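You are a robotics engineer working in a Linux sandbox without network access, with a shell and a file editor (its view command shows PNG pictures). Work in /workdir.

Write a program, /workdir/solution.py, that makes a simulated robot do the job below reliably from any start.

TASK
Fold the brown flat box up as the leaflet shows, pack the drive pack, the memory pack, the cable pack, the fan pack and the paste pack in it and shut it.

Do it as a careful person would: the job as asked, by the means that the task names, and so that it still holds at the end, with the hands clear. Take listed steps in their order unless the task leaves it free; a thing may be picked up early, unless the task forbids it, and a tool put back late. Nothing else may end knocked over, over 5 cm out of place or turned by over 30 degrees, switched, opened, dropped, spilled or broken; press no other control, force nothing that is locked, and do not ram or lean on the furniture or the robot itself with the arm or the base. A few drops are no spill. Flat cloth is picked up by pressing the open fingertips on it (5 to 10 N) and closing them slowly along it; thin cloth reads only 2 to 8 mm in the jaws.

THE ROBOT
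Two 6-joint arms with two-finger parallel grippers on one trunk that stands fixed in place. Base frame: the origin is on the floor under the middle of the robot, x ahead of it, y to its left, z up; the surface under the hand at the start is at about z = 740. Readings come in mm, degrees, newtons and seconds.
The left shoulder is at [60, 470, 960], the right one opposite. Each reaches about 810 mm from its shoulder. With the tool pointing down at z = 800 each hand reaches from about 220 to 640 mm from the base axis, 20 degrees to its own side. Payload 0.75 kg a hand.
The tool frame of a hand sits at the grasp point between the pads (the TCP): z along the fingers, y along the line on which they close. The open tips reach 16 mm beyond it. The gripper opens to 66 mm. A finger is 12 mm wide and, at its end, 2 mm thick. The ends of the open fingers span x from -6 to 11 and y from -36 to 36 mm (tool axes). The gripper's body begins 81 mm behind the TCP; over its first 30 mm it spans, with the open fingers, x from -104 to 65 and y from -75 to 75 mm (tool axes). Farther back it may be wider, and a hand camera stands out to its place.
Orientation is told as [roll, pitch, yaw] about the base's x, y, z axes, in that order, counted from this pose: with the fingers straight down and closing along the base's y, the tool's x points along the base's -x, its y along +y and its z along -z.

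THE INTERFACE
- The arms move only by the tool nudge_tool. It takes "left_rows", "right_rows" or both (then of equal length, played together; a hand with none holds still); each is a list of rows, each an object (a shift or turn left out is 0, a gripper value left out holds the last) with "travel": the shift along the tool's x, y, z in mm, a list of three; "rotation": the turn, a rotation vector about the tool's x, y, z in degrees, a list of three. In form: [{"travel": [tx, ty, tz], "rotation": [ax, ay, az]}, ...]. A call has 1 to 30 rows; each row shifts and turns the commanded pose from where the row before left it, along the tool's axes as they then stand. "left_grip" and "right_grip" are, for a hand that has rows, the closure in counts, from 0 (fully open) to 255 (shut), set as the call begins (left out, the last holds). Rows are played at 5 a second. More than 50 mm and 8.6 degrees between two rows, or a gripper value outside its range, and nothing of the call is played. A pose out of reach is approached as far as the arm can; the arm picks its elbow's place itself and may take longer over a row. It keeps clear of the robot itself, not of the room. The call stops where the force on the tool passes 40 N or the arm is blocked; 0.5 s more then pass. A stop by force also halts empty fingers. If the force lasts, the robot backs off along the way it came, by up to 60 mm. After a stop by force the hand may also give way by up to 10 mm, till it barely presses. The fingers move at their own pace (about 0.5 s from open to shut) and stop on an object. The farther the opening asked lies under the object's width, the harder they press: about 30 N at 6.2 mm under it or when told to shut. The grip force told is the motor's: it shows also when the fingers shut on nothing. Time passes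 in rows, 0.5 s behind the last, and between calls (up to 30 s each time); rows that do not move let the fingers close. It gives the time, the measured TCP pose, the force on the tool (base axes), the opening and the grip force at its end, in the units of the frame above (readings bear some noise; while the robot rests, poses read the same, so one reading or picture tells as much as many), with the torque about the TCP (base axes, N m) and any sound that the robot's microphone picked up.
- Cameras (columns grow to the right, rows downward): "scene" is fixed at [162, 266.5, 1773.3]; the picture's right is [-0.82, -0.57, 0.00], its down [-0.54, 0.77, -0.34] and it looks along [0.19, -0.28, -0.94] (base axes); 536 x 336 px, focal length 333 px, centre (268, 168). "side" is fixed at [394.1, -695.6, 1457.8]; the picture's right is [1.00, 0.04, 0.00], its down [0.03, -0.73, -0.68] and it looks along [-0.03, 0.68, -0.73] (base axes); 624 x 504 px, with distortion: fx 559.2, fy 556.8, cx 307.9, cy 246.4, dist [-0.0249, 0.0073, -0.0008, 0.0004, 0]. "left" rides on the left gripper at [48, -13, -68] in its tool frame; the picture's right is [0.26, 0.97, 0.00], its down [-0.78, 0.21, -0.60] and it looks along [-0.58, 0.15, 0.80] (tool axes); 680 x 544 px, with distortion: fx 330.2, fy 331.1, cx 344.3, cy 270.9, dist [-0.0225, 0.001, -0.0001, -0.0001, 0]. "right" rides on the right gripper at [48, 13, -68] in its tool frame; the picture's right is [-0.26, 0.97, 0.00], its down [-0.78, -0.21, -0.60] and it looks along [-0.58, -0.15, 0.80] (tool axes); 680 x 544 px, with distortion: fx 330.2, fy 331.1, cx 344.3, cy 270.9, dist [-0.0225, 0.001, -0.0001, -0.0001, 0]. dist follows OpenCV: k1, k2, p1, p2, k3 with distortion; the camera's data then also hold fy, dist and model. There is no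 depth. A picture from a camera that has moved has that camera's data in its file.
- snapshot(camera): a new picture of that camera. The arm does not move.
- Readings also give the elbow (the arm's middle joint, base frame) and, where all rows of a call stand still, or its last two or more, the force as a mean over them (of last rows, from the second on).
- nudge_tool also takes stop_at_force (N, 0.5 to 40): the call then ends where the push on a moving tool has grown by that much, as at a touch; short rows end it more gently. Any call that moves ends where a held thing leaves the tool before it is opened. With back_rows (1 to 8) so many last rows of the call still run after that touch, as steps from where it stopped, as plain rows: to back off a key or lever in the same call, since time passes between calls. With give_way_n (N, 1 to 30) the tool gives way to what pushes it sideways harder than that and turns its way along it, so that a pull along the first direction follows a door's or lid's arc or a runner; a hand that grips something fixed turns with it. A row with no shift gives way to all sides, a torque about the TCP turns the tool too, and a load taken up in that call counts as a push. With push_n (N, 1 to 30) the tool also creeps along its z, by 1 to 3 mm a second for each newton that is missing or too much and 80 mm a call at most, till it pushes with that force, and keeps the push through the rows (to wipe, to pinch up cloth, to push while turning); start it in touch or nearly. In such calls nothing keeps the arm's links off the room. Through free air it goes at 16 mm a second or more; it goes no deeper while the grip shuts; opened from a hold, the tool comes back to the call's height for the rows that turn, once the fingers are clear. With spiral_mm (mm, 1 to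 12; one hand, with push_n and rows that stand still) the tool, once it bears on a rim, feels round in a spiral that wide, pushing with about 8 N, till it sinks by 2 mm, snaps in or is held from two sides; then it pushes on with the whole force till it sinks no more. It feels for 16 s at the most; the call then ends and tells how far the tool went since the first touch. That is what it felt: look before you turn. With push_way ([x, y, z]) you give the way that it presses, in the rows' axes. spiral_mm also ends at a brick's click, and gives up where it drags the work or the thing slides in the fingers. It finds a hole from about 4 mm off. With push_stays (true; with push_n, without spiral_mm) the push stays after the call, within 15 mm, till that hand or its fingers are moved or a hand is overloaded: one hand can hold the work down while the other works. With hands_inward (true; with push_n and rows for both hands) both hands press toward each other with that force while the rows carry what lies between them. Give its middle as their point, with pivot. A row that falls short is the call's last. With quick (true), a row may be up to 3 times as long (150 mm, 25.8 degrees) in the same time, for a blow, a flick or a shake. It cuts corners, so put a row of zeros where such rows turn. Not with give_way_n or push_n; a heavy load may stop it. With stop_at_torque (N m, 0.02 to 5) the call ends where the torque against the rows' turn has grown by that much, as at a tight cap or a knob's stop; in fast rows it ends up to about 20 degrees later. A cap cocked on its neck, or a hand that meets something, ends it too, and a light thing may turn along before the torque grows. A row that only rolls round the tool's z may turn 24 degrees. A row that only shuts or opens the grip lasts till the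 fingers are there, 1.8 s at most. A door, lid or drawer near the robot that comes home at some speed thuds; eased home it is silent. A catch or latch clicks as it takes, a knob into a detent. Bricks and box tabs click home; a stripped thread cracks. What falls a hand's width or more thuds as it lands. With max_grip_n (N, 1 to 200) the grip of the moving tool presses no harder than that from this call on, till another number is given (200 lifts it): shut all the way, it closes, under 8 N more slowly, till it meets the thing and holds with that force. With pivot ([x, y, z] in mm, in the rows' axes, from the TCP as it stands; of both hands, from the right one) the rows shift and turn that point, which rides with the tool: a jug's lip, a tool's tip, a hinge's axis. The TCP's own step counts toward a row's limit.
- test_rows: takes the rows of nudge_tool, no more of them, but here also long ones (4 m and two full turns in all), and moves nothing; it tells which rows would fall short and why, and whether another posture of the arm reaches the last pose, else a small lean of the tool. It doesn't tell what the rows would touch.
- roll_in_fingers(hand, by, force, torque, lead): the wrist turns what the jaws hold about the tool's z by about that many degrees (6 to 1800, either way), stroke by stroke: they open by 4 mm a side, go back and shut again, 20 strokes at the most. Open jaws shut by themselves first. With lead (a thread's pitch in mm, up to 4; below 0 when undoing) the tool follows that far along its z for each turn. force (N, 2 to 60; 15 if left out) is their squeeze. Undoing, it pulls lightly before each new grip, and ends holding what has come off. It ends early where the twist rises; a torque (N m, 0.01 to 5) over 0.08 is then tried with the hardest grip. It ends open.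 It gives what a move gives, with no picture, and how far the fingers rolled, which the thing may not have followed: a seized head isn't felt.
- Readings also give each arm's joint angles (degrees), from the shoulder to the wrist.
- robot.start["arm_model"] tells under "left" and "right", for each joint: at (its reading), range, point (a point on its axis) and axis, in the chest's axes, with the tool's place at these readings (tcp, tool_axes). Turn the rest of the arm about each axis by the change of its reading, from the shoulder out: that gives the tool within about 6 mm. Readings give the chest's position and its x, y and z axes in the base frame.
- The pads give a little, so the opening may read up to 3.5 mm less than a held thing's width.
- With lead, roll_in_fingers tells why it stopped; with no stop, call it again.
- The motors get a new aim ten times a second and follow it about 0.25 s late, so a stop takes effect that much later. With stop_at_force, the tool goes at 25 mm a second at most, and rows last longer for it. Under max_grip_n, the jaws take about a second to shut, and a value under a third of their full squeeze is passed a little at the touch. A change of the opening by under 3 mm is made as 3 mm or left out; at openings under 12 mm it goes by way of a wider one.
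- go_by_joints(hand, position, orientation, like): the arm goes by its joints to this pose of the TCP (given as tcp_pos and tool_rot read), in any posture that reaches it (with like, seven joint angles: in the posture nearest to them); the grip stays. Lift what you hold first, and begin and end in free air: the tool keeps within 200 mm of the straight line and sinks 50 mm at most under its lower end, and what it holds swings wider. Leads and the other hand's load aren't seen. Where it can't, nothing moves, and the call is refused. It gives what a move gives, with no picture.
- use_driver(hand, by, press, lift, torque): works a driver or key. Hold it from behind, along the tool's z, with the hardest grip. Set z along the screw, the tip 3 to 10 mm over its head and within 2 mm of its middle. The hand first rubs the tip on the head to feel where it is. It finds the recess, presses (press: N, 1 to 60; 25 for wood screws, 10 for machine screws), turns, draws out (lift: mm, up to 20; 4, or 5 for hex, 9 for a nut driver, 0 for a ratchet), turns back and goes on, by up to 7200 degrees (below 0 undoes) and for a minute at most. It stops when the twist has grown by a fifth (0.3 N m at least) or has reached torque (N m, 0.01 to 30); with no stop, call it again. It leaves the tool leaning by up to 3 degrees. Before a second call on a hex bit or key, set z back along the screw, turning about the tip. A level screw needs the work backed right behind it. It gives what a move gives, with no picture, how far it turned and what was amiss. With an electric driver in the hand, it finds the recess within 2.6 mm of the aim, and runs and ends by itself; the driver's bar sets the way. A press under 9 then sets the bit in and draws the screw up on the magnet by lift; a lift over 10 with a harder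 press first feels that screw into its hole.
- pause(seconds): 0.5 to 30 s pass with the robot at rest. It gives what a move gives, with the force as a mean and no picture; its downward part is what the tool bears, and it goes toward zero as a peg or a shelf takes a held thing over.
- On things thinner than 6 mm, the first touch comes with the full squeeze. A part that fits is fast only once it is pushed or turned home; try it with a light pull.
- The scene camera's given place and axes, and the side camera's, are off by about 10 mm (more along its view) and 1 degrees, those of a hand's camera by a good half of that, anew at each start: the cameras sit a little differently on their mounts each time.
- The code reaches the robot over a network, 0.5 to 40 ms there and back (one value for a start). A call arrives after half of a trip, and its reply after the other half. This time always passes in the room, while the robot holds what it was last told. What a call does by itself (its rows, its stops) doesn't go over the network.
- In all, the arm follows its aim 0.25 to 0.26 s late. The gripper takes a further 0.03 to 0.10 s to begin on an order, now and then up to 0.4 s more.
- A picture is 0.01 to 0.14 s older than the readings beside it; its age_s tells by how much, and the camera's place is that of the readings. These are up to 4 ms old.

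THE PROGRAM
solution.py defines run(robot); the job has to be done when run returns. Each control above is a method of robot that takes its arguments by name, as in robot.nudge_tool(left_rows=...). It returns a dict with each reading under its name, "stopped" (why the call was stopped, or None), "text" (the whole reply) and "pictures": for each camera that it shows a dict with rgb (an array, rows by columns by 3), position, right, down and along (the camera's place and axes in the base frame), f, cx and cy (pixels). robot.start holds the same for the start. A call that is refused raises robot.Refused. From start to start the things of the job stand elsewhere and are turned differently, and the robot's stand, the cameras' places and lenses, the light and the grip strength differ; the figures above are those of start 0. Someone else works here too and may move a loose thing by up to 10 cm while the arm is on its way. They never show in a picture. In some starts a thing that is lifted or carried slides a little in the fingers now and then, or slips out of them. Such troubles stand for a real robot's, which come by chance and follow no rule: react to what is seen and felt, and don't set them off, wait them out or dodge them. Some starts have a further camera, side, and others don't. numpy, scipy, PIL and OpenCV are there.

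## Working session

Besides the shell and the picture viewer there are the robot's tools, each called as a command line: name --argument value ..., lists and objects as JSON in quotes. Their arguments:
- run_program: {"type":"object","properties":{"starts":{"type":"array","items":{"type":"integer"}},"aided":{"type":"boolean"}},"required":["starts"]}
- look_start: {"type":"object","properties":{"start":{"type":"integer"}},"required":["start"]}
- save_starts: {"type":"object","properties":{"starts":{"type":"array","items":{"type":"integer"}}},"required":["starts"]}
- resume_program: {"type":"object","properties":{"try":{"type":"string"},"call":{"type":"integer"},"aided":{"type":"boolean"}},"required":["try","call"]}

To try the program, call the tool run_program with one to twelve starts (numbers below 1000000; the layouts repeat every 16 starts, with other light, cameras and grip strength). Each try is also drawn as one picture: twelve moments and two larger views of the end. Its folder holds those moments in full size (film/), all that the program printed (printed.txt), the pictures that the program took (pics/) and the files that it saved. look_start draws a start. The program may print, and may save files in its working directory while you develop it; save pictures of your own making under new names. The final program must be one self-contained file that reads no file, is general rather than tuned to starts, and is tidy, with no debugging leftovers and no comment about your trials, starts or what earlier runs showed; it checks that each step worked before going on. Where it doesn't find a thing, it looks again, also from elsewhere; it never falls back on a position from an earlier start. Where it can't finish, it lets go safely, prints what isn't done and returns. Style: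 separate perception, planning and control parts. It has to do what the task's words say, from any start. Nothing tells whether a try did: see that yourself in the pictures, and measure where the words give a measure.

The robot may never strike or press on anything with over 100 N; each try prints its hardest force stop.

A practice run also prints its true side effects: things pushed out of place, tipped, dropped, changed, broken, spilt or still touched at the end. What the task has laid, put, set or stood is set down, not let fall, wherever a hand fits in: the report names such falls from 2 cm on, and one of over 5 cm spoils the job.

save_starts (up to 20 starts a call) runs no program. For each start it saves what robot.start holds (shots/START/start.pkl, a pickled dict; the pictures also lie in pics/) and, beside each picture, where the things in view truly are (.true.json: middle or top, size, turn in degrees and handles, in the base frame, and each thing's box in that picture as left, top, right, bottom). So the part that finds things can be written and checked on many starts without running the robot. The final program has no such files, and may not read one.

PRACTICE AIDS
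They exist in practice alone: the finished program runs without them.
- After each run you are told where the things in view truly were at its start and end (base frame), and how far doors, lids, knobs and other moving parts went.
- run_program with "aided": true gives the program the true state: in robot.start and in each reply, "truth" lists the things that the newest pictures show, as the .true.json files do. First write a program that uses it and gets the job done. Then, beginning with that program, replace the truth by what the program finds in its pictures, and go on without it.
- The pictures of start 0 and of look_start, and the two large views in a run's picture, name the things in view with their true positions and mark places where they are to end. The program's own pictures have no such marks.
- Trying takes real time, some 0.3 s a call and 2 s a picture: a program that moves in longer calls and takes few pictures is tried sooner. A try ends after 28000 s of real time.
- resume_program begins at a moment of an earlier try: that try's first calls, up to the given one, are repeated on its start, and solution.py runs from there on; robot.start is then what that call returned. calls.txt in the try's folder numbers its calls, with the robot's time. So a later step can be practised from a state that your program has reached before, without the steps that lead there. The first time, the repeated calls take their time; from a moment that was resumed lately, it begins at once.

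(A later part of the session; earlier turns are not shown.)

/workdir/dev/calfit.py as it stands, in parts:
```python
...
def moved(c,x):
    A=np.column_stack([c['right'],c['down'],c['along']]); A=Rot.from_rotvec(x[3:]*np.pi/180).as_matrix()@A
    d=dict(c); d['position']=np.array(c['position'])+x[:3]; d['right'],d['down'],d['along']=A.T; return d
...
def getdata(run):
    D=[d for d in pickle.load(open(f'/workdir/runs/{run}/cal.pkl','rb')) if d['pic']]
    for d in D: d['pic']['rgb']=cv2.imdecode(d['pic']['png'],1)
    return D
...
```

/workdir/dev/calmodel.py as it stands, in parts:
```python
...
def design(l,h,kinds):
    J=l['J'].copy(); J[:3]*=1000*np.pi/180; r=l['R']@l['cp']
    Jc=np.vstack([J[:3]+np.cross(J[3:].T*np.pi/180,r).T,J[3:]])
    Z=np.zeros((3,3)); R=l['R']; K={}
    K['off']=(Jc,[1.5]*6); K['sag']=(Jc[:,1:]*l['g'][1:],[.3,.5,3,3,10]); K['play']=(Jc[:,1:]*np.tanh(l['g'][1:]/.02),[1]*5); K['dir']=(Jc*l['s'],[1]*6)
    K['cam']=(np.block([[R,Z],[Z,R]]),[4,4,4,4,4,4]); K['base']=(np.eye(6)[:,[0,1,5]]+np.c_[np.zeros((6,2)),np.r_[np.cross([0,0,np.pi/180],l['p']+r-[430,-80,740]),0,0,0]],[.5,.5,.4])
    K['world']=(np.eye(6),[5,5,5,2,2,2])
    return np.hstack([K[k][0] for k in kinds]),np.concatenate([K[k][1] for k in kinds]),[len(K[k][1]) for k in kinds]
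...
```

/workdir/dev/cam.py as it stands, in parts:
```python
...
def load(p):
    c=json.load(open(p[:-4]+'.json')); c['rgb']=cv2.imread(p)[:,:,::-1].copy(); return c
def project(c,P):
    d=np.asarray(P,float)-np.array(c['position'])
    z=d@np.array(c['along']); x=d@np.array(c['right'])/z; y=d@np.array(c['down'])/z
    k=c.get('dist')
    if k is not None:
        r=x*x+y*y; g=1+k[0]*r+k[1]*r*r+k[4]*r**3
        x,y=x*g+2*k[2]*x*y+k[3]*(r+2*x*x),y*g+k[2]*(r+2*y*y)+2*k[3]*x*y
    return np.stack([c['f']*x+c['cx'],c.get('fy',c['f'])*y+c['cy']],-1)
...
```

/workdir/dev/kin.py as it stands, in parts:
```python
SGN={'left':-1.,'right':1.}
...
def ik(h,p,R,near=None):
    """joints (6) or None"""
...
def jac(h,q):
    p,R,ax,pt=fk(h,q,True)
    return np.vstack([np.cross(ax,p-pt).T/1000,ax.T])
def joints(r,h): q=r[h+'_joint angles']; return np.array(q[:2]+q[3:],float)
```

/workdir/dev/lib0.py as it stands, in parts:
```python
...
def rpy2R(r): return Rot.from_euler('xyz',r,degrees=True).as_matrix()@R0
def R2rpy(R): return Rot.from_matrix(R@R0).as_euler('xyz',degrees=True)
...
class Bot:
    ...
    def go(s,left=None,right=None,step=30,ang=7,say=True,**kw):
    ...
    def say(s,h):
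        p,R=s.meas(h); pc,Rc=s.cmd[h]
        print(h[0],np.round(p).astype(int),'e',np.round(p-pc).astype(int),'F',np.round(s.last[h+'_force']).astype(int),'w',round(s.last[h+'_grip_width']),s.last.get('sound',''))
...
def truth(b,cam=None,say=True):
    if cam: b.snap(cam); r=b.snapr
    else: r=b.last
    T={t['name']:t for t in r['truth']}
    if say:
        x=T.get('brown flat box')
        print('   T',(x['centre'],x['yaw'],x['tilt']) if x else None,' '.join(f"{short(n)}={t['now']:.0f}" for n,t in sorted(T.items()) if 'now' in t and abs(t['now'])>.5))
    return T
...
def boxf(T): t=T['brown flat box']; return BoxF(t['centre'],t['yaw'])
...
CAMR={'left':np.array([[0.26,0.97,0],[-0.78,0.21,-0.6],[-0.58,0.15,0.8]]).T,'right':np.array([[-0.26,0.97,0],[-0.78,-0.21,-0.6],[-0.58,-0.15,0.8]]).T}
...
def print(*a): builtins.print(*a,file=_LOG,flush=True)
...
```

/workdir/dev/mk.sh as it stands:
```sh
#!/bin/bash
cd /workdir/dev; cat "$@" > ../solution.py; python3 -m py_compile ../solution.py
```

```bash
cd /workdir; cat dev/kin.py dev/cam.py dev/calfit.py dev/calmodel.py dev/fing.py
```

```text
SGN={'left':-1.,'right':1.}
SHO={'left':np.array([60.,470,960]),'right':np.array([60.,-470,960])}
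LU,LF,LT,AU=305.94,300.,199.7,11.31
def ik(h,p,R,near=None):
    """joints (6) or None"""
    w=p-R[:,2]*LT-SHO[h]; r=math.hypot(w[0],w[1]); d=math.hypot(r,w[2])
    if d>=LU+LF-0.5: return None
    hd=math.atan2(w[1],w[0]); el=math.degrees(math.atan2(r,w[2]))
    a=math.degrees(math.acos((LU*LU+d*d-LF*LF)/(2*LU*d))); c=math.degrees(math.acos((LF*LF+d*d-LU*LU)/(2*LF*d)))
    q2=el-a-AU; q4=el+c-q2
    F=Rot.from_euler('ZY',[hd,math.radians(q2+q4)]).as_matrix()   # z along forearm
    M=F.T@R@np.diag([-1.,-1,1]) if False else F.T@R
    q6=math.degrees(math.acos(np.clip(M[2,2],-1,1))); q5=math.degrees(math.atan2(M[1,2],M[0,2])); q7=math.degrees(math.atan2(M[2,1],-M[2,0]))
    s=SGN[h]; wrap=lambda x:(x+180)%360-180
    sols=[np.array([s*math.degrees(hd),q2,q4,s*q5,q6,s*q7]),np.array([s*math.degrees(hd),q2,q4,s*wrap(q5+180),-q6,s*wrap(q7+180)])]
    if near is None: return sols[0]
    return min(sols,key=lambda q:np.abs(q-near)[3:].sum())
def _rz(a): c,s=math.cos(a),math.sin(a); return np.array([[c,-s,0],[s,c,0],[0,0,1.]])
def _ry(a): c,s=math.cos(a),math.sin(a); return np.array([[c,0,s],[0,1.,0],[-s,0,c]])
def fk(h,q,full=False):
    s=SGN[h]; a=np.radians(q)
    A=_rz(s*a[0]); U=A@_ry(a[1]); el=SHO[h]+U@np.array([60.,0,300]); F=U@_ry(a[2]); w=el+F[:,2]*LF
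    G=F@_rz(s*a[3]); H=G@_ry(a[4]); R=H@_rz(s*a[5]); p=w+R[:,2]*LT
    if not full: return p,R
    ax=np.array([s*A[:,2],A[:,1],A[:,1],s*F[:,2],G[:,1],s*R[:,2]]); pt=np.array([SHO[h],SHO[h],el,w,w,w])
    return p,R,ax,pt
def jac(h,q):
    p,R,ax,pt=fk(h,q,True)
    return np.vstack([np.cross(ax,p-pt).T/1000,ax.T])
def joints(r,h): q=r[h+'_joint angles']; return np.array(q[:2]+q[3:],float)
import json,cv2,numpy as np
def load(p):
    c=json.load(open(p[:-4]+'.json')); c['rgb']=cv2.imread(p)[:,:,::-1].copy(); return c
def project(c,P):
    d=np.asarray(P,float)-np.array(c['position'])
    z=d@np.array(c['along']); x=d@np.array(c['right'])/z; y=d@np.array(c['down'])/z
    k=c.get('dist')
    if k is not None:
        r=x*x+y*y; g=1+k[0]*r+k[1]*r*r+k[4]*r**3
        x,y=x*g+2*k[2]*x*y+k[3]*(r+2*x*x),y*g+k[2]*(r+2*y*y)+2*k[3]*x*y
    return np.stack([c['f']*x+c['cx'],c.get('fy',c['f'])*y+c['cy']],-1)
def ortho(c,o,yaw,ur,vr,s,z=743):
    u,v=np.meshgrid(np.arange(ur[0],ur[1],1/s),np.arange(vr[1],vr[0],-1/s))
    a=np.radians(yaw); P=np.stack([o[0]+u*np.cos(a)-v*np.sin(a),o[1]+u*np.sin(a)+v*np.cos(a),0*u+z],-1)
    q=project(c,P).astype(np.float32)
    return cv2.remap(c['rgb'],q[...,0],q[...,1],cv2.INTER_CUBIC)
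import sys,pickle; sys.path.insert(0,'/workdir/dev')
exec(open('/workdir/dev/lib0.py').read().split('import builtins')[0]); exec(open('/workdir/dev/kin.py').read())
from cam import project
from scipy.ndimage import map_coordinates
from scipy.optimize import least_squares
np.set_printoptions(precision=2,suppress=True,linewidth=160)
# outline segments, right half, counter-clockwise (outward normal to the right of travel)
SEG=[[(0,-197.5),(35,-197.5)],[(40,-200),(70,-200)],[(75,-197.5),(96.5,-197.5)],[(96.5,-197.5),(96.5,-148)],[(105,-143),(143,-143),(152.5,-123),(152.5,-86)],[(153.5,-80),(153.5,80)],[(152.5,86),(152.5,123),(143,143),(110,143)],
 [(142,215),(142,280),(99,298)],[(91,304),(83,346),(0,346)]]
def samples(step=5):
    P=[];N=[];I=[];k=0
    for s in SEG:
        s=np.array(s,float)
        for a,b in zip(s[:-1],s[1:]):
            L=np.linalg.norm(b-a); d=(b-a)/L
            for t in np.arange(3,L-2,step):
                for m in(1,-1): P.append((a+d*t)*[m,1]); N.append(np.array([d[1]*m,-d[0]])); I.append((k,t/L))
            k+=1
    return np.array(P),np.array(N),np.array(I)
def moved(c,x):
    A=np.column_stack([c['right'],c['down'],c['along']]); A=Rot.from_rotvec(x[3:]*np.pi/180).as_matrix()@A
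    d=dict(c); d['position']=np.array(c['position'])+x[:3]; d['right'],d['down'],d['along']=A.T; return d
def fit(c,B,fm):
    rgb=cv2.GaussianBlur(c['rgb'].astype(np.float32),(0,0),0.8)
    F=(rgb[...,0]-rgb[...,2])/(rgb.sum(2)+10)
    P,N,I=samples(); P3=B.o+np.c_[P,0*P[:,0]]@B.R.T; N3=np.c_[N,0*N[:,0]]@B.R.T
    x=np.zeros(6)
    for L,sc in((45,10),(30,5),(15,2),(8,1),(5,.7)):
        d=moved(c,x); Q=P3.copy(); Q[:,2]+=3*(((d['position']-P3)*N3).sum(1)<0)
        ok=(Q-d['position'])@d['along']>40
        q=project(d,Q); T3=np.cross(N3,[0,0,1]); t=project(d,Q+T3)-q; n=np.c_[t[:,1],-t[:,0]]; n/=np.linalg.norm(n,axis=1)[:,None]
        n*=np.sign(((project(d,Q+N3)-q)*n).sum(1))[:,None]
        s=np.arange(-L-6,L+7); pts=q[:,None]+s[None,:,None]*n[:,None]
        v=map_coordinates(F,[pts[...,1],pts[...,0]],order=1,cval=np.nan); v[map_coordinates(fm,[pts[...,1],pts[...,0]],order=0,cval=1)>0]=np.nan
        ins=np.minimum(v[:,:-12],v[:,2:-10]); out=np.maximum(v[:,12:],v[:,10:-2])
        g=v[:,5:-7]-v[:,7:-5]; g=np.where((ins>.06)&(out<-.02)&np.isfinite(g),g,0)
        k=g.argmax(1); ar=np.arange(len(k)); ok&=(g[ar,k]>.03)&(k>0)&(k<2*L)&(np.abs((q-[340,272])/[400,330]).max(1)<1)&(np.linalg.norm(np.cross(unitrows(Q-d['position']),d['along']),axis=1)<.82)
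        k=np.clip(k,1,2*L-1); w=np.stack([g[ar,k-1],g[ar,k],g[ar,k+1]]); off=k-L+(w[2]-w[0])/(w.sum(0)+1e-9)
        tgt=q+n*off[:,None]
        def res(x): return np.r_[((project(moved(c,x),Q[ok])-tgt[ok])*n[ok]).sum(1),x[:3]/20*sc,x[3:]/8*sc]
        r=least_squares(res,x,loss='cauchy',f_scale=sc); x=r.x
    e=r.fun[:-6]; cov=np.linalg.inv(r.jac.T@r.jac)
    mm=np.abs(((project(moved(c,x),Q+N3)-project(moved(c,x),Q))*n).sum(1))
    return x,cov,(np.abs(e)<1.5).sum(),ok.sum(),np.c_[I[ok],-e/mm[ok]],(Q[ok],tgt[ok],n[ok])
def unitrows(a): return a/np.linalg.norm(a,axis=1)[:,None]
def getdata(run):
    D=[d for d in pickle.load(open(f'/workdir/runs/{run}/cal.pkl','rb')) if d['pic']]
    for d in D: d['pic']['rgb']=cv2.imdecode(d['pic']['png'],1)
    return D
if __name__=='__main__':
    out={}
    for run in ('011_start10','011_start5','011_start23'):
        D=getdata(run); B=boxf({t['name']:t for t in D[0]['r']['truth']}); RES=[]
        for h in SGN:
            G=np.array([d['pic']['rgb'].max(2) for d in D if d['h']==h]); m=np.percentile(G,60,axis=0)
            fm=cv2.dilate((m<0.55*np.percentile(m,80)).astype(np.uint8),np.ones((7,7),np.uint8))
            for i,d in enumerate(D):
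                if d['h']!=h: continue
                x,cov,ni,n,e,obs=fit(d['pic'],B,fm); RES.append(e); out[run,i]=(x,cov,ni,n,obs)
                if run=='011_start10' and i%3==0: print(h,x,np.sqrt(np.diag(cov)).round(1),ni,n)
        RES=np.vstack(RES); print(run,[ (int(k),round(float(np.median(RES[(RES[:,0]==k)&(RES[:,1]<.5),2])),1),round(float(np.median(RES[(RES[:,0]==k)&(RES[:,1]>.5),2])),1)) for k in np.unique(RES[:,0])])
    pickle.dump(out,open('/workdir/dev/calfit.pkl','wb'))
exec(open('/workdir/dev/calfit.py').read().split("if __name__")[0])
out=pickle.load(open('/workdir/dev/calfit.pkl','rb'))
def grav(h,q):
    p,R,ax,pt=fk(h,q,True); el,w=pt[2],pt[3]
    M=[(0.8,SHO[h]+(el-SHO[h])*.7,1),(0.73,el+(w-el)*.6,3),(0.12,w+R[:,2]*40,4),(0.7,p+R@np.array([-12,0,-105.]),5)]
    return np.array([sum(m*9.81*ax[j]@np.cross((c-pt[j])/1000,[0,0,-1]) for m,c,k in M if k>=j) for j in range(6)])
sets=[]
for run in ('011_start10','011_start5','011_start23'):
    D=pickle.load(open(f'/workdir/runs/{run}/cal.pkl','rb')); D=[d for d in D if d['pic']]
    for h in SGN:
        L=[]
        for i,d in enumerate(D):
            if d['h']!=h: continue
            x,cov,ni,n,obs=out[run,i]
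            if ni<45 or ni<.85*n: continue
            r=d['r']; p,R=np.array(r[h+'_tcp_pos']),rpy2R(r[h+'_tool_rot']); q=ik(h,p,R,joints(r,h)); c=d['pic']
            W=np.linalg.cholesky(np.linalg.inv(cov+np.diag([.5,.5,.5,.1,.1,.1])**2)).T
            L.append(dict(q=q,g=grav(h,q),x=x,W=W,cp=R.T@(c['position']-p),J=jac(h,q),p=p,R=R,s=np.sign(d['qc']-d['q0'])))
        sets.append((run,h,L))
def design(l,h,kinds):
    J=l['J'].copy(); J[:3]*=1000*np.pi/180; r=l['R']@l['cp']
    Jc=np.vstack([J[:3]+np.cross(J[3:].T*np.pi/180,r).T,J[3:]])
    Z=np.zeros((3,3)); R=l['R']; K={}
    K['off']=(Jc,[1.5]*6); K['sag']=(Jc[:,1:]*l['g'][1:],[.3,.5,3,3,10]); K['play']=(Jc[:,1:]*np.tanh(l['g'][1:]/.02),[1]*5); K['dir']=(Jc*l['s'],[1]*6)
    K['cam']=(np.block([[R,Z],[Z,R]]),[4,4,4,4,4,4]); K['base']=(np.eye(6)[:,[0,1,5]]+np.c_[np.zeros((6,2)),np.r_[np.cross([0,0,np.pi/180],l['p']+r-[430,-80,740]),0,0,0]],[.5,.5,.4])
    K['world']=(np.eye(6),[5,5,5,2,2,2])
    return np.hstack([K[k][0] for k in kinds]),np.concatenate([K[k][1] for k in kinds]),[len(K[k][1]) for k in kinds]
if __name__=='__main__':
  for kinds in (['cam','base'],['cam','base','off'],['cam','base','off','sag'],['cam','base','off','play'],['cam','base','off','sag','play'],['cam','base','off','sag','dir'],['cam','base','off','sag','world']):
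    S=[];TX=[]
    for run,h,L in sets:
        A=np.vstack([l['W']@design(l,h,kinds)[0] for l in L]); y=np.concatenate([l['W']@l['x'] for l in L]); _,sg,ns=design(L[0],h,kinds)
        c=np.linalg.solve(A.T@A+np.diag(1/sg**2),A.T@y); S.append(np.sqrt(np.mean((y-A@c)**2)))
        TX.append(f'  {run[4:]} {h} {len(L)} '+' '.join(f'{k}{v}' for k,v in zip(kinds,np.split(c.round(1),np.cumsum(ns)[:-1])) if k!='base'))
    print(kinds,np.round(S,2))
    if kinds[-1]=='play' and len(kinds)==5: print('\n'.join(TX))
exec(open('/workdir/dev/calmodel.py').read().split("if __name__")[0])
def undist(c,p):
    K=np.array([[c['f'],0,c['cx']],[0,c['fy'],c['cy']],[0,0,1]]); return cv2.undistortPoints(np.array(p,np.float64)[:,None],K,np.array(c['dist']))[:,0]
def lines(im,c,h):
    g=cv2.GaussianBlur(im.max(2).astype(np.float32),(0,0),.7); th=.5*(np.percentile(g,15)+np.percentile(g,70))
    m=cv2.morphologyEx((g<th).astype(np.uint8),cv2.MORPH_OPEN,np.ones((3,3),np.uint8)); n,lab,st,ce=cv2.connectedComponentsWithStats(m)
    ks=sorted(np.argsort(-st[1:,4])[:2]+1,key=lambda k:ce[k][0]); out=[]
    for k,sg in zip(ks,(1,-1)):
        C=max(cv2.findContours((lab==k).astype(np.uint8),cv2.RETR_EXTERNAL,cv2.CHAIN_APPROX_NONE)[0],key=len)
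        A=cv2.approxPolyDP(C,3,True)[:,0].astype(float); i=np.argmax(A@[sg*.7,-1]); d=1 if A[(i+1)%len(A)][1]-A[i][1]>0 and np.linalg.norm(A[(i+1)%len(A)]-A[i])<60 else -1
        V=[A[(i+d*j)%len(A)] for j in(-1,0,1,2)]; Ls=[]
        for j,(a,b_) in enumerate(zip(V[:-1],V[1:])):
            if j==0: a=b_+unit(a-b_)*min(130,np.linalg.norm(a-b_))
            if j==2: b_=a+unit(b_-a)*min(220,np.linalg.norm(a-b_))
            L=np.linalg.norm(b_-a); t=(b_-a)/L; nn=np.array([t[1],-t[0]]); P=a+np.arange(6,L-6,2)[:,None]*t; s=np.arange(-5,5.1,.5)
            pts=P[:,None]+s[None,:,None]*nn; v=map_coordinates(g,[pts[...,1],pts[...,0]],order=1); gr=np.abs(np.gradient(v,axis=1))**3
            Ls.append(P+nn*((gr*s).sum(1)/gr.sum(1))[:,None])
        out.append(Ls)
    return out
def inter(A,B):
    la,lb=[cv2.fitLine(X.astype(np.float32),cv2.DIST_HUBER,0,.01,.01)[:,0] for X in(A,B)]
    t=np.linalg.solve(np.c_[la[:2],-lb[:2]],lb[2:]-la[2:]); return la[2:]+la[:2]*t[0]
if __name__=='__main__':
  FL={}
  for run,h,L in sets:
    D=[d for d in getdata(run) if d['h']==h]; m=np.percentile(np.array([d['pic']['rgb'] for d in D]),60,axis=0); c=D[0]['pic']
    F=lines(m,c,h); FL[run,h]=[[undist(c,x) for x in f] for f in F]
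    print(run,h,[ (inter(f[0],f[1]).round(1),inter(f[1],f[2]).round(1)) for f in F])
  pickle.dump(FL,open('/workdir/dev/fl.pkl','wb'))
```

```bash
cd /workdir/dev; sed -i '1s/.*/exec(open("\/workdir\/dev\/calmodel.py").read().rsplit("if __name__",1)[0])/' fing.py; python3 fing.py; python3 calmodel.py | sed -n 5,12p
```

```text
011_start10 left [(array([191.1, 155.4], dtype=float32), array([192.6, 198.4], dtype=float32)), (array([470.2, 222.1], dtype=float32), array([452.3, 255.5], dtype=float32))]
011_start10 right [(array([232.4, 233.8], dtype=float32), array([248. , 262.7], dtype=float32)), (array([473.1, 173.8], dtype=float32), array([474.1, 210.4], dtype=float32))]
011_start5 left [(array([183.7, 140.6], dtype=float32), array([184.8, 180.8], dtype=float32)), (array([440.6, 204.7], dtype=float32), array([425.7, 236.7], dtype=float32))]
011_start5 right [(array([245.9, 244.6], dtype=float32), array([259.3, 270. ], dtype=float32)), (array([455.9, 192.6], dtype=float32), array([457.8, 223.9], dtype=float32))]
011_start23 left [(array([241.9, 183.4], dtype=float32), array([239.4, 215.4], dtype=float32)), (array([454.8, 237.8], dtype=float32), array([440.9, 263.4], dtype=float32))]
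011_start23 right [(array([231.1, 227.9], dtype=float32), array([245.9, 255.8], dtype=float32)), (array([460.5, 171.4], dtype=float32), array([461.8, 206.3], dtype=float32))]
['cam', 'base', 'off', 'sag', 'play'] [1.81 1.43 1.27 1.14 1.99 1.01]
  start10 left 21 cam[-9.   3.3 12.1 -0.4 -0.4 -2.4] off[ 0.8  0.4 -0.6 -2.7 -0.8  0.4] sag[-0.   0.3 -0.1 -0.3  1.7] play[ 0.2 -0.3  0.1 -0.  -0.1]
  start10 right 23 cam[-2.6 -0.5  4.9  0.6  0.3  2.4] off[-0.9  0.2 -0.7  2.4  0.4  0.3] sag[-0.   0.3  0.2 -0.1 -5.5] play[ 0.1 -0.3  0.1  0.1  0.1]
  start5 left 19 cam[-11.8  10.9   0.3  -0.2   0.1  -0.6] off[ 0.6 -0.   0.1 -1.8 -0.4 -0.9] sag[ 0.   0.   0.2 -0.1  2. ] play[-0.   0.   0.   0.  -0.1]
  start5 right 24 cam[ 5.4 -0.  -4.4 -0.2  0.5  1.6] off[ 1.  -0.   0.  -2.6 -0.5  0.1] sag[-0.   0.   0.5 -0.4 -1.4] play[-0.   0.  -0.1  0.1  0. ]
  start23 left 18 cam[ 4.4  0.7 -4.8  0.5 -0.4  0.4] off[ 1.2 -0.4  0.5 -2.2 -3.1  0. ] sag[  0.    0.1   0.4  -0.7 -11.3] play[-0.2  0.2 -0.1  0.2  0.1]
  start23 right 23 cam[-1.1 -1.7  0.1  0.1 -0.4 -0.7] off[ 0.3  0.6 -0.7 -1.8  1.8 -0.3] sag[-0.   0.1  0.2  0.1  2.5] play[ 0.3 -0.3 -0.  -0.  -0.1]
['cam', 'base', 'off', 'sag', 'dir'] [1.73 1.17 1.23 1.14 1.97 0.99]
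```

View /workdir/start0/pics/000_side.png

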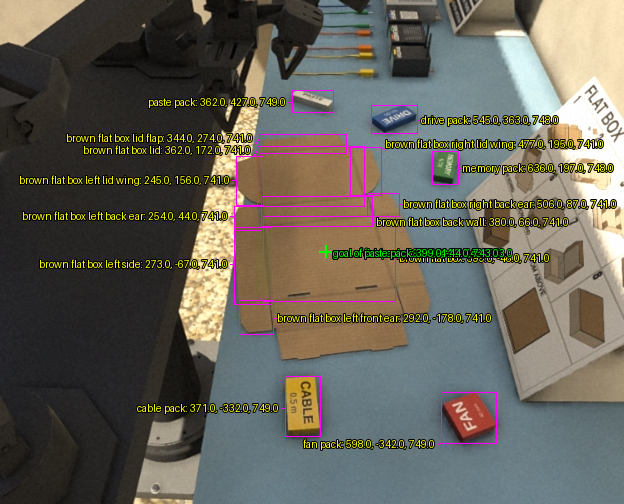

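```bash
cd /workdir/dev; cat > fing2.py <<'E'
exec(open("/workdir/dev/calmodel.py").read().rsplit("if __name__",1)[0])
FL=pickle.load(open('/workdir/dev/fl.pkl','rb'))
S=[]
for run,h,L in sets:
    kinds=['cam','base','off']
    A=np.vstack([l['W']@design(l,h,kinds)[0] for l in L]); y=np.concatenate([l['W']@l['x'] for l in L]); _,sg,ns=design(L[0],h,kinds); sg[:3]=8; sg[9:]=2
    C=np.linalg.inv(A.T@A+np.diag(1/sg**2)); c=C@A.T@y
    D=[d for d in pickle.load(open(f'/workdir/runs/{run}/cal.pkl','rb')) if d['pic'] and d['h']==h]; d=D[0]; r=d['r']; p,R=np.array(r[h+'_tcp_pos']),rpy2R(r[h+'_tool_rot']); pic=d['pic']
    cp=R.T@(pic['position']-p); cR=R.T@np.column_stack([pic['right'],pic['down'],pic['along']])
    S.append((run,h,c[:6],np.linalg.cholesky(np.linalg.inv(C[:6,:6]*2)).T,cp,cR,FL[run,h]))
    print(run,h,c[:6].round(1),np.sqrt(np.diag(C))[:6].round(1),cp.round(1), np.degrees(Rot.from_matrix(cR@CAMR[h].T).as_rotvec()).round(1))
# finger polylines for the right camera: picture-left finger (y<0), picture-right finger (y>0); 4 vertices each
def mir(P,h): return P if h=='right' else (P*[1,-1,1])[::-1,::-1]
P0=np.array([[[18,-36,-30],[8,-34,16],[-2,-33,16],[-20,-33,-30]],[[-20,33,-30],[-2,33,16],[8,34,16],[18,36,-30]]],float)
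def order(F,h): return F
def res(x,say=False):
    P=x[:24].reshape(2,4,3); out=[]; 
    for i,(run,h,c,W,cp,cR,F) in enumerate(S):
        m=x[24+6*i:30+6*i]; Q=P if h=='right' else (P*[1,-1,1])[::-1]
        A=Rot.from_rotvec(np.radians(m[3:])).as_matrix()@cR; q=(Q-cp-m[:3])@A; e=[]
        for f in range(2):
            for j in range(3):
                jj=j if FLIP[h][f]==0 else 2-j
                n=np.cross(q[f,jj],q[f,jj+1]); n/=np.linalg.norm(n[:2]); X=F[f][j]; r=(X@n[:2]+n[2])*330
                k=len(r); e+= [np.median(r[:k//3+1]),np.median(r[-k//3-1:])]
        out+= [np.array(e)/.4,W@(m-c)]
        if say: print(run,h,np.round(e,1),m.round(1),(m-c).round(1))
    return np.concatenate(out+[(P-P0).ravel()/np.tile([6,3,2],8)])
import itertools
best=None
for fl in itertools.product((0,1),repeat=4):
    FLIP={'left':fl[:2],'right':fl[2:]}
    x0=np.r_[P0.ravel(),np.concatenate([s[2] for s in S])]
    c=np.sum(res(x0)**2)
    if best is None or c<best[0]: best=(c,FLIP)
FLIP=best[1]; print(best)
r=least_squares(res,x0,loss='soft_l1'); res(r.x,True); print(r.x[:24].reshape(2,4,3).round(1))
E
python3 fing2.py
```

```text
011_start10 left [-9.2  3.6 12.2 -0.4 -0.3 -2.1] [0.4 1.5 0.3 0.  0.  1.8] [ 47.5 -12.4 -67.7] [-0.   0.2  0.1]
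011_start10 right [-2.6 -0.5  3.8  0.6  0.3  2.4] [0.4 1.5 0.3 0.  0.  1.8] [ 47.9  13.  -68.6] [ 0.1  0.2 -0.1]
011_start5 left [-11.6  11.2  -0.1  -0.2   0.1  -0.2] [0.5 1.6 0.4 0.  0.  1.8] [ 50.4 -13.6 -65.6] [-0.1  0.1  0.1]
011_start5 right [ 5.5 -0.2 -4.5 -0.1  0.5  1.4] [0.4 1.5 0.3 0.  0.  1.8] [ 47.6  13.1 -68.6] [0.3 0.1 0. ]
011_start23 left [ 4.6  0.8 -5.2  0.5 -0.4  0.7] [0.4 1.5 0.4 0.  0.  1.8] [ 47.8 -13.1 -68. ] [-0.1  0.1  0.1]
011_start23 right [-1.2 -1.7  0.1  0.1 -0.4 -0.7] [0.5 1.5 0.4 0.  0.  1.8] [ 48.4  13.4 -68.5] [ 0.2  0.1 -0.1]
(np.float64(111299.10473919834), {'left': (1, 0), 'right': (0, 1)})
011_start10 left [-0.1  0.2 -0.   0.1 -0.   0.  -0.   0.  -0.1  0.  -0.   0. ] [-8.4  6.  12.1 -0.4 -0.3  1.2] [ 0.8  2.5 -0.1 -0.  -0.   3.3]
011_start10 right [ 0.  -0.2  0.1  0.1  0.  -0.1  0.  -0.   0.1  0.   0.  -0. ] [-2.4 -2.6  4.   0.6  0.3  0. ] [ 0.1 -2.1  0.2 -0.   0.  -2.3]
011_start5 left [-0.   0.   0.  -0.  -0.1  0.  -0.2 -0.2  0.2  0.1 -0.  -0.3] [-11.   12.3   0.6  -0.2   0.1   0.9] [ 0.6  1.1  0.7 -0.  -0.   1.1]
011_start5 right [-0.2 -0.1  0.   0.  -0.1 -0.4 -0.   0.3 -0.1 -0.1 -0.3  0.1] [ 6.3 -1.2 -5.2 -0.1  0.5  0. ] [ 0.8 -1.  -0.7 -0.  -0.  -1.3]
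011_start23 left [ 0.   0.1  0.  -0.1 -0.   0.1  0.  -0.1 -0.  -0.1 -0.1 -0.1] [ 4.   0.1 -5.   0.5 -0.4  0.2] [-0.6 -0.8  0.2 -0.   0.  -0.5]
011_start23 right [-0.  -0.  -0.1 -0.  -0.   0.  -0.   0.   0.   0.  -0.   0.1] [-1.3 -2.5 -0.2  0.  -0.4 -0.6] [-0.1 -0.8 -0.2 -0.   0.   0.1]
[[[ 17.7 -52.7 -29.4]
  [  8.3 -33.4  16.4]
  [ -1.3 -32.6  15.2]
  [-18.1 -37.4 -30. ]]

 [[-16.6  37.  -30. ]
  [ -0.3  32.4  14.6]
  [  9.5  32.7  15.5]
  [ 19.   51.3 -29.4]]]
```

```bash
cd /workdir/dev
cat > e8.py <<'E'
def run(robot):
    b=Bot(robot); T=truth(b); B=boxf(T); rng=np.random.default_rng(1); D=[]
    P={'left':B((0,200,150),(0.2,-0.3,-1),(1,0,0)),'right':B((0,-60,150),(0.2,0.3,-1),(1,0,0))}
    P['left']=B((0,200,150),(0.2,-0.3,-1),(1,0.6,0)); P['right']=B((0,-60,150),(0.2,0.3,-1),(-1,0.6,0))
    def rec(tag):
        D.append((tag,{h:b.cmd[h] for h in SGN},{k:v for k,v in b.last.items() if k not in('pictures','truth')}))
    for h in SGN:
        b.last=robot.go_by_joints(hand=h,position=P[h][0].tolist(),orientation=R2rpy(P[h][1]).tolist()); b.cmd[h]=P[h]; b.say(h); print(b.last['text'][:200]); rec('j')
    for i in range(24):
        s=[1,.3,.1][i%3]
        if i%3==0: C={h:P[h] for h in SGN}
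        C={h:(C[h][0]+rng.normal(size=3)*[30,20,25]*s,Rot.from_rotvec(rng.normal(size=3)*.12*s).as_matrix()@C[h][1]) for h in SGN}
        b.go(say=False,**C); rec('f'); b.last=robot.pause(seconds=1); rec('p')
    for h,v in(('left',220),('right',-20)):
        b.go(say=False,**P)
        for z in((0.3,-SGN[h]*-0.5,-1),(0.1,-SGN[h]*-0.15,-1)):
            y=(1,0.6,0) if h=='left' else (-1,0.6,0)
            b.go(**{h:B((0,v,30),z,y),h+'_grip':255})
            for d in((0,0,3),(0,0,-5),(0,0,-15),(0,0,-22),(12,0,-22),(-12,0,-22),(0,10,-22),(0,-10,-22),(0,0,-10),(0,0,30)):
                b.go(step=5,say=False,**{h:B(np.add((0,v,0),d),z,y)}); b.last=robot.pause(seconds=1); rec('c'+h); b.say(h)
    truth(b,'scene')
    pickle.dump(D,open('dyn.pkl','wb'))
E
./mk.sh lib0.py kin.py e8.py; python3 - <<'E'
import json
T=json.load(open('/workdir/shots/9/pics/000_scene.true.json'))
T=T if isinstance(T,list) else list(T.values())[0]
for t in T:
    if 'wing' in t['name'] or t['name'] in('brown flat box','fan pack') or 'goal' in t['name']: print(t)
E
```

```text
Traceback (most recent call last):
  File "<stdin>", line 4, in <module>
TypeError: 'float' object is not iterable
```

run_program --starts '[9,21]' --aided true

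```text
start 9: the program ran to its end; ended at 185 s after 137 calls; force stops 2, the hardest at 40 N; side effects: none; picture: runs/012_start9/film.png
truly, at the start (base frame, mm): brown flat box middle [352.0, -67.0, 741.0], turned -30.0 degrees; drive pack middle [336.0, 301.0, 748.0], turned 61.0 degrees; brown flat box inside top [353.0, -65.0, 743.0], turned -30.0 degrees; memory pack middle [304.0, 440.0, 748.0], turned -161.0 degrees; cable pack middle [449.0, -309.0, 749.0], turned -64.0 degrees; fan pack middle [292.0, -436.0, 749.0], turned -108.0 degrees; paste pack middle [483.0, 374.0, 749.0], turned 91.0 degrees; brown flat box left back ear middle [296.0, 95.0, 741.0], turned to 0.0 degrees (shut 90.0, open 0.0); brown flat box left lid wing middle [361.0, 187.0, 741.0], turned to 0.0 degrees (shut 90.0, open 0.0); brown flat box front wall middle [295.0, -165.0, 741.0], turned to -0.0 degrees (shut 90.0, open 0.0); brown flat box wall top middle [281.0, -191.0, 741.0], turned to -0.0 degrees (shut 90.0, open 0.0); brown flat box inner wall middle [266.0, -216.0, 741.0], turned to -0.0 degrees (shut 90.0, open 0.0); brown flat box back wall middle [408.0, 32.0, 741.0], turned to -0.0 degrees (shut 90.0, open 0.0); brown flat box lid middle [462.0, 125.0, 741.0], turned to 0.0 degrees (shut 90.0, open 0.0); brown flat box right front ear middle [407.0, -228.0, 741.0], turned to -0.0 degrees (shut 90.0, open 0.0); brown flat box left side middle [240.0, -3.0, 741.0], turned to 0.0 degrees (shut 90.0, open 0.0)
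truly, at the end (base frame, mm): brown flat box middle [376.0, -62.0, 742.0], turned -26.0 degrees; drive pack middle [336.0, 301.0, 748.0], turned 61.0 degrees; brown flat box inside top [377.0, -61.0, 743.0], turned -26.0 degrees; memory pack middle [304.0, 440.0, 748.0], turned -161.0 degrees; cable pack middle [449.0, -309.0, 749.0], turned -64.0 degrees; fan pack middle [292.0, -436.0, 749.0], turned -108.0 degrees; paste pack middle [483.0, 374.0, 749.0], turned 91.0 degrees; brown flat box front wall middle [326.0, -164.0, 742.0], turned to 0.0 degrees (shut 90.0, open 0.0); brown flat box left side middle [262.0, -5.0, 742.0], turned to 0.0 degrees (shut 90.0, open 0.0); brown flat box wall top middle [313.0, -191.0, 742.0], turned to -0.0 degrees (shut 90.0, open 0.0); brown flat box left front ear middle [212.0, -106.0, 742.0], turned to 0.0 degrees (shut 90.0, open 0.0); brown flat box inner wall middle [300.0, -217.0, 742.0], turned to -0.0 degrees (shut 90.0, open 0.0); brown flat box back wall middle [427.0, 39.0, 742.0], turned to -0.0 degrees (shut 90.0, open 0.0); brown flat box lid middle [475.0, 136.0, 741.0], turned to 0.0 degrees (shut 90.0, open 0.0); brown flat box right side middle [491.0, -119.0, 742.0], turned to 0.0 degrees (shut 90.0, open 0.0); brown flat box right front ear middle [441.0, -220.0, 742.0], turned to 0.0 degrees (shut 90.0, open 0.0)
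truly, parts that move: brown flat box left back ear turns from 90 (shut) to 0 (open) degrees: 0 at the start, 0 to 0 on the way, 0 at the end; brown flat box left lid wing turns from 90 (shut) to 0 (open) degrees: 0 at the start, 0 to 0.1 on the way, 0.1 at the end; brown flat box front wall turns from 90 (shut) to 0 (open) degrees: -0 at the start, -0 to -0 on the way, 0 at the end; brown flat box wall top turns from 90 (shut) to 0 (open) degrees: -0 at the start, -0 to -0 on the way, -0 at the end; brown flat box inner wall turns from 90 (shut) to 0 (open) degrees: -0 at the start, -0 to -0 on the way, -0 at the end; brown flat box back wall turns from 90 (shut) to 0 (open) degrees: -0 at the start, -0 to -0 on the way, -0 at the end; brown flat box lid turns from 90 (shut) to 0 (open) degrees: 0 at the start, 0 to 0 on the way, 0 at the end; brown flat box right front ear turns from 90 (shut) to 0 (open) degrees: -0 at the start, -0 to -0 on the way, 0 at the end

start 21: the program ran to its end; ended at 187 s after 137 calls; force stops 5, the hardest at 55 N; side effects: none; picture: runs/012_start21/film.png
truly, at the start (base frame, mm): brown flat box middle [406.0, -84.0, 741.0], turned 2.0 degrees; drive pack middle [571.0, 293.0, 748.0], turned -98.0 degrees; brown flat box inside top [406.0, -83.0, 743.0], turned 2.0 degrees; memory pack middle [321.0, 487.0, 748.0], turned -166.0 degrees; cable pack middle [466.0, -355.0, 749.0], turned 71.0 degrees; fan pack middle [361.0, -370.0, 749.0], turned 34.0 degrees; paste pack middle [540.0, 454.0, 749.0], turned -137.0 degrees; brown flat box left side middle [278.0, -89.0, 741.0], turned to 0.0 degrees (shut 90.0, open 0.0); brown flat box lid flap middle [394.0, 240.0, 741.0], turned to 0.0 degrees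 (shut 90.0, open 0.0); brown flat box left front ear middle [283.0, -202.0, 741.0], turned to -0.0 degrees (shut 90.0, open 0.0); brown flat box front wall middle [411.0, -198.0, 741.0], turned to -0.0 degrees (shut 90.0, open 0.0); brown flat box left back ear middle [274.0, 23.0, 741.0], turned to 0.0 degrees (shut 90.0, open 0.0); brown flat box back wall middle [402.0, 29.0, 741.0], turned to -0.0 degrees (shut 90.0, open 0.0); brown flat box lid middle [398.0, 137.0, 741.0], turned to 0.0 degrees (shut 90.0, open 0.0); brown flat box wall top middle [412.0, -227.0, 741.0], turned to -0.0 degrees (shut 90.0, open 0.0); brown flat box inner wall middle [413.0, -257.0, 741.0], turned to -0.0 degrees (shut 90.0, open 0.0)
truly, at the end (base frame, mm): brown flat box middle [426.0, -86.0, 742.0], turned 2.0 degrees; drive pack middle [571.0, 293.0, 748.0], turned -98.0 degrees; brown flat box inside top [426.0, -84.0, 743.0], turned 2.0 degrees; memory pack middle [321.0, 487.0, 748.0], turned -166.0 degrees; cable pack middle [466.0, -355.0, 749.0], turned 71.0 degrees; fan pack middle [361.0, -370.0, 749.0], turned 34.0 degrees; paste pack middle [540.0, 454.0, 749.0], turned -137.0 degrees; brown flat box front wall middle [430.0, -199.0, 742.0], turned to 0.0 degrees (shut 90.0, open 0.0); brown flat box left side middle [298.0, -91.0, 742.0], turned to 0.1 degrees (shut 90.0, open 0.0); brown flat box wall top middle [431.0, -229.0, 742.0], turned to -0.0 degrees (shut 90.0, open 0.0); brown flat box back wall middle [422.0, 27.0, 742.0], turned to 0.0 degrees (shut 90.0, open 0.0); brown flat box left front ear middle [302.0, -203.0, 742.0], turned to 0.1 degrees (shut 90.0, open 0.0); brown flat box lid middle [418.0, 135.0, 742.0], turned to -0.0 degrees (shut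 90.0, open 0.0); brown flat box inner wall middle [432.0, -258.0, 742.0], turned to -0.0 degrees (shut 90.0, open 0.0); brown flat box right side middle [554.0, -82.0, 742.0], turned to 0.0 degrees (shut 90.0, open 0.0); brown flat box left back ear middle [294.0, 22.0, 742.0], turned to 0.1 degrees (shut 90.0, open 0.0)
truly, parts that move: brown flat box left side turns from 90 (shut) to 0 (open) degrees: 0 at the start, 0 to 0.1 on the way, 0.1 at the end; brown flat box lid flap turns from 90 (shut) to 0 (open) degrees: 0 at the start, 0 to 0 on the way, 0 at the end; brown flat box left front ear turns from 90 (shut) to 0 (open) degrees: -0 at the start, -0 to 0.1 on the way, 0.1 at the end; brown flat box front wall turns from 90 (shut) to 0 (open) degrees: -0 at the start, -0 to 0.1 on the way, 0 at the end; brown flat box left back ear turns from 90 (shut) to 0 (open) degrees: 0 at the start, 0 to 0.1 on the way, 0.1 at the end; brown flat box back wall turns from 90 (shut) to 0 (open) degrees: -0 at the start, -0 to -0 on the way, 0 at the end; brown flat box lid turns from 90 (shut) to 0 (open) degrees: 0 at the start, 0 to 0 on the way, -0 at the end; brown flat box wall top turns from 90 (shut) to 0 (open) degrees: -0 at the start, -0 to -0 on the way, -0 at the end
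```

```bash
cd /workdir; head -40 runs/012_start9/log.txt
```

```text
   T ([352.0, -67.0, 741.0], -30.0, 0) 
l [447 114 897] e [-5  3 -8] F [-7  4  0] w 66 
clock: 2.2
left_tcp_pos: [447.1, 114.3, 897.2]
left_tool_rot: [-0.2, -18.9, -88.6]
left_force: [-7.0, 4.5, 0.4]
left_wrist_torque: [0.17, 0.13, -0.05]
left_grip_width: 66.0
left_gripper_force: 0.0
lef
r [ 316 -124  892] e [ -2  -2 -13] F [ 4  8 -2] w 66 
clock: 3.8
left_tcp_pos: [448.1, 114.2, 897.2]
left_tool_rot: [0.1, -19.0, -88.9]
left_force: [-7.6, 5.5, 0.0]
left_wrist_torque: [-0.11, -0.04, 0.03]
left_grip_width: 66.0
left_gripper_force: 0.0
lef
l [460 133 780] e [-2  1 -4] F [ 1 -1  3] w 0 
l [460 132 759] e [-2  0  2] F [-8  6 15] w 0 
l [463 130 759] e [ 1 -1 10] F [-10   8  23] w 0 
l [466 127 759] e [ 4 -4 20] F [-14  11  32] w 0 
  !! ['stops so far: 1, the hardest at 40 N', 'stopped in row 2 (left hand): the force on the tool passed its limit at 40 N (the readings are from after the stop); the commanded pose is now the measured one']
STOP stopped in row 2 (left hand): the force on the tool passed its limit at 40 N (the readings are from after the stop); the commanded pose is now the measured one
l [468 124 760] e [0 0 0] F [ 2 -2  1] w 0 
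  !! ['stops so far: 1, the hardest at 40 N']
l [480 118 759] e [ 8 -8 27] F [-12   8  25] w 0 
  !! ['stops so far: 1, the hardest at 40 N']
l [469 126 759] e [ 18 -11  27] F [11 -7 16] w 0 
  !! ['stops so far: 1, the hardest at 40 N']
l [470 126 759] e [  3 -14  27] F [-12   6  26] w 0 
  !! ['stops so far: 1, the hardest at 40 N']
l [472 124 759] e [15  1 27] F [-11  10  27] w 0 
  !! ['stops so far: 1, the hardest at 40 N']
l [471 124 760] e [ 9 -7 16] F [ 4 -5  9] w 0 
  !! ['stops so far: 1, the hardest at 40 N']
l [460 132 775] e [-1  1 -9] F [ 7 -5 -6] w 0 
  !! ['stops so far: 1, the hardest at 40 N']
l [461 127 788] e [-1  1  2] F [-7  5  2] w 0 
```

```bash
cd /workdir/dev; cat > dyn.py <<'E'
import pickle
exec(open('/workdir/dev/lib0.py').read().split('import builtins')[0]); exec(open('/workdir/dev/kin.py').read())
np.set_printoptions(precision=2,suppress=True,linewidth=170)
for run in('012_start9','012_start21'):
  D=pickle.load(open(f'/workdir/runs/{run}/dyn.pkl','rb'))
  for h in SGN:
    E=[];Tq=[];Q=[];tag=[];QC=[]
    for t,c,r in D[2:]:
        if 'stops so far' in r['text'] and False: continue
        q=ik(h,np.array(r[h+'_tcp_pos']),rpy2R(r[h+'_tool_rot']),joints(r,h)); qc=ik(h,*c[h],q)
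        w=np.r_[r[h+'_force'],r[h+'_wrist_torque']]
        E.append(q-qc); Tq.append(jac(h,q).T@w); Q.append(q); tag.append(t); QC.append(qc)
    E,Tq,Q,tag,QC=map(np.array,(E,Tq,Q,tag,QC)); m=tag=='p'
    print(run,h)
    for j in range(6):
        a,b=np.polyfit(Tq[m,j],E[m,j],1); res=E[m,j]-a*Tq[m,j]-b
        dq=np.diff(Q[m,j]); dc=np.diff(QC[m,j]); e=E[m,j][1:]; up=dq>.15; dn=dq<-.15
        print(j,'kp %.0f off %.2f res %.2f'%(57.3/a,b,res.std()),'| up %.2f sd %.2f dn %.2f sd %.2f'%(e[up].mean(),e[up].std(),e[dn].mean(),e[dn].std()),'| creep',np.abs(Q[m,j]-Q[tag=='f',j]).mean().round(3))
    m=tag=='c'+h
    if run=='012_start9': print(np.c_[E[m][:4],Tq[m][:4]])
E
python3 dyn.py
```

```text
012_start9 left
0 kp 2250 off 0.01 res 0.09 | up 0.00 sd 0.09 dn -0.00 sd 0.05 | creep 0.019
1 kp -1576 off 1.15 res 0.65 | up 0.38 sd 0.22 dn 1.88 sd 0.17 | creep 0.058
2 kp 429 off 0.48 res 0.35 | up 0.20 sd 0.25 dn 0.91 sd 0.33 | creep 0.111
3 kp 229 off -0.14 res 0.17 | up -0.21 sd 0.14 dn 0.02 sd 0.12 | creep 0.083
4 kp -1901 off -0.02 res 0.32 | up -0.17 sd 0.28 dn 0.14 sd 0.30 | creep 0.081
5 kp -321 off 0.03 res 0.22 | up -0.09 sd 0.19 dn 0.11 sd 0.22 | creep 0.063
[[ -0.    -0.5    0.49   0.24   0.09   0.19   0.31  -5.67  -0.33   0.27   1.45   0.04]
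 [ -0.11  -1.22   0.26   0.35   0.65   0.42   0.32  -9.25  -1.12   0.43   2.35   0.  ]
 [ -0.08  -2.17   0.05   0.46   0.84   0.61   0.43 -12.78  -1.82   0.68   3.01   0.01]
 [ -0.01   0.01   0.01   0.02  -0.01  -0.03   0.02  -0.98  -1.3    0.32  -0.44   0.04]]
012_start9 right
0 kp 530 off -0.02 res 0.14 | up -0.14 sd 0.10 dn 0.07 sd 0.10 | creep 0.039
1 kp 146 off 0.78 res 0.45 | up 0.19 sd 0.11 dn 1.48 sd 0.06 | creep 0.034
2 kp 298 off 0.38 res 0.21 | up 0.08 sd 0.17 dn 0.84 sd 0.11 | creep 0.072
3 kp -309 off 0.19 res 0.34 | up -0.07 sd 0.34 dn 0.32 sd 0.24 | creep 0.162
4 kp -446 off 0.06 res 0.21 | up -0.11 sd 0.14 dn 0.22 sd 0.20 | creep 0.112
5 kp -15 off -0.16 res 0.37 | up -0.33 sd 0.37 dn 0.14 sd 0.36 | creep 0.119
[[  0.18  -0.6    0.66  -1.61   0.65   1.31  -0.21  -8.82  -0.27  -0.     1.54   0.05]
 [ -0.01  -0.01   0.02  -0.04  -0.01   0.03   0.33  -0.39  -0.67  -0.04  -0.2    0.03]
 [ -0.07  -2.5    0.03  -0.95   0.55   0.54  -0.18 -10.17  -0.87  -0.07   1.55   0.03]
 [ -0.06  -3.19  -0.11  -1.43   0.7    0.94  -0.5  -12.72  -1.74  -0.18   1.91   0.03]]
012_start21 left
0 kp 243 off 0.03 res 0.18 | up -0.17 sd 0.12 dn 0.17 sd 0.07 | creep 0.024
1 kp 366 off 0.98 res 0.67 | up 0.28 sd 0.11 dn 1.80 sd 0.11 | creep 0.04
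2 kp 291 off 0.47 res 0.20 | up -0.05 sd 0.16 dn 0.94 sd 0.19 | creep 0.101
3 kp 115 off -0.01 res 0.23 | up -0.11 sd 0.20 dn 0.16 sd 0.19 | creep 0.113
4 kp -612 off 0.01 res 0.28 | up -0.26 sd 0.25 dn 0.22 sd 0.19 | creep 0.086
5 kp -63 off -0.03 res 0.33 | up -0.30 sd 0.24 dn 0.16 sd 0.27 | creep 0.092
012_start21 right
0 kp 232 off -0.02 res 0.13 | up -0.18 sd 0.08 dn 0.08 sd 0.09 | creep 0.037
1 kp 148 off 0.79 res 0.46 | up 0.23 sd 0.10 dn 1.56 sd 0.20 | creep 0.039
2 kp 322 off 0.39 res 0.22 | up 0.02 sd 0.19 dn 0.77 sd 0.11 | creep 0.071
3 kp 92 off 0.02 res 0.37 | up -0.15 sd 0.47 dn 0.19 sd 0.16 | creep 0.184
4 kp -560 off 0.18 res 0.24 | up 0.01 sd 0.19 dn 0.30 sd 0.26 | creep 0.106
5 kp -18 off -0.11 res 0.39 | up -0.24 sd 0.27 dn 0.18 sd 0.40 | creep 0.159
```

```bash
cd /workdir/dev; cat > mos.py <<'E'
exec(open("/workdir/dev/calfit.py").read().rsplit("if __name__",1)[0])
out=pickle.load(open('/workdir/dev/calfit.pkl','rb')); s=4
u,v=np.meshgrid(np.arange(60,165,1/s),np.arange(355,-210,-1/s)); ims=[]
for run in ('011_start10','011_start23'):
    D=getdata(run); B=boxf({t['name']:t for t in D[0]['r']['truth']})
    for i,d in enumerate(D):
        x,cov,ni,n,obs=out[run,i]
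        if ni<60 or ni<.85*n: continue
        c=moved(d['pic'],x)
        for m in(1,-1):
            P=B.o+np.stack([u*m,v,0*u+2.5],-1)@B.R.T; q=project(c,P).astype(np.float32); dd=c['position']-P; r=np.linalg.norm(dd,axis=2)
            im=cv2.remap(c['rgb'],q[...,0],q[...,1],cv2.INTER_LINEAR).astype(np.float16)
            ok=(im.max(2)>60)&(dd[...,2]/r>.8)&(r<330)&(-dd@c['along']/r>.62)
            ims.append((im,ok))
S=sum(im.astype(np.float32)*ok[...,None] for im,ok in ims); N=sum(ok*1 for im,ok in ims); M=(S/np.maximum(N,1)[...,None])
F=(M[...,0]-M[...,2])/(M.sum(2)+10)
for vv in [130,138,141,142,143,144,145,146,147,148,150,152,155,160,165,170,175,180,185,190,200,210,220,270,278,280,282,285,290,294,296,298,300,302,304,310,340,344,-120,-130,-138,-142,-145,-148]:
    r=F[int((355-vv)*s)]>0; ch=np.nonzero(np.diff(r*1))[0]/s+60; print(vv,ch.round(1),end='; ')
cv2.imwrite('/workdir/v/mos.png',np.hstack([M[:1130],M[1130:2260]])[::1,:,::-1].clip(0,255).astype(np.uint8)[::1])
E
python3 mos.py
```

```text
130 [150.5]; 138 [146.5]; 141 [101.  101.2 101.5 103.  145. ]; 142 [ 99.2 103.2 144.5]; 143 [ 99.  103.8 143.5]; 144 [ 99.  107.2 108.  108.5 109.2]; 145 [ 99.2  99.8 100.2]; 146 [102.5]; 147 [105.8]; 148 [108.5]; 150 [110.8]; 152 [113.8]; 155 [117.]; 160 [121.8]; 165 [126.]; 170 [129.2]; 175 [132.2]; 180 [135.2]; 185 [138.]; 190 [141.]; 200 [142.5]; 210 [142.5]; 220 [142.5]; 270 [142.8]; 278 [142.8]; 280 [142.]; 282 [138.5]; 285 [131.]; 290 [118.8]; 294 [108.5]; 296 [103.2]; 298 [ 99.8 153.2 153.5]; 300 [99.5]; 302 [99.2]; 304 [98.]; 310 [92.]; 340 [83.2]; 344 [82.]; -120 [152.8]; -130 [149.2]; -138 [145.2]; -142 [ 99.  103.5 143. ]; -145 [98.5]; -148 [98.2]; 
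```

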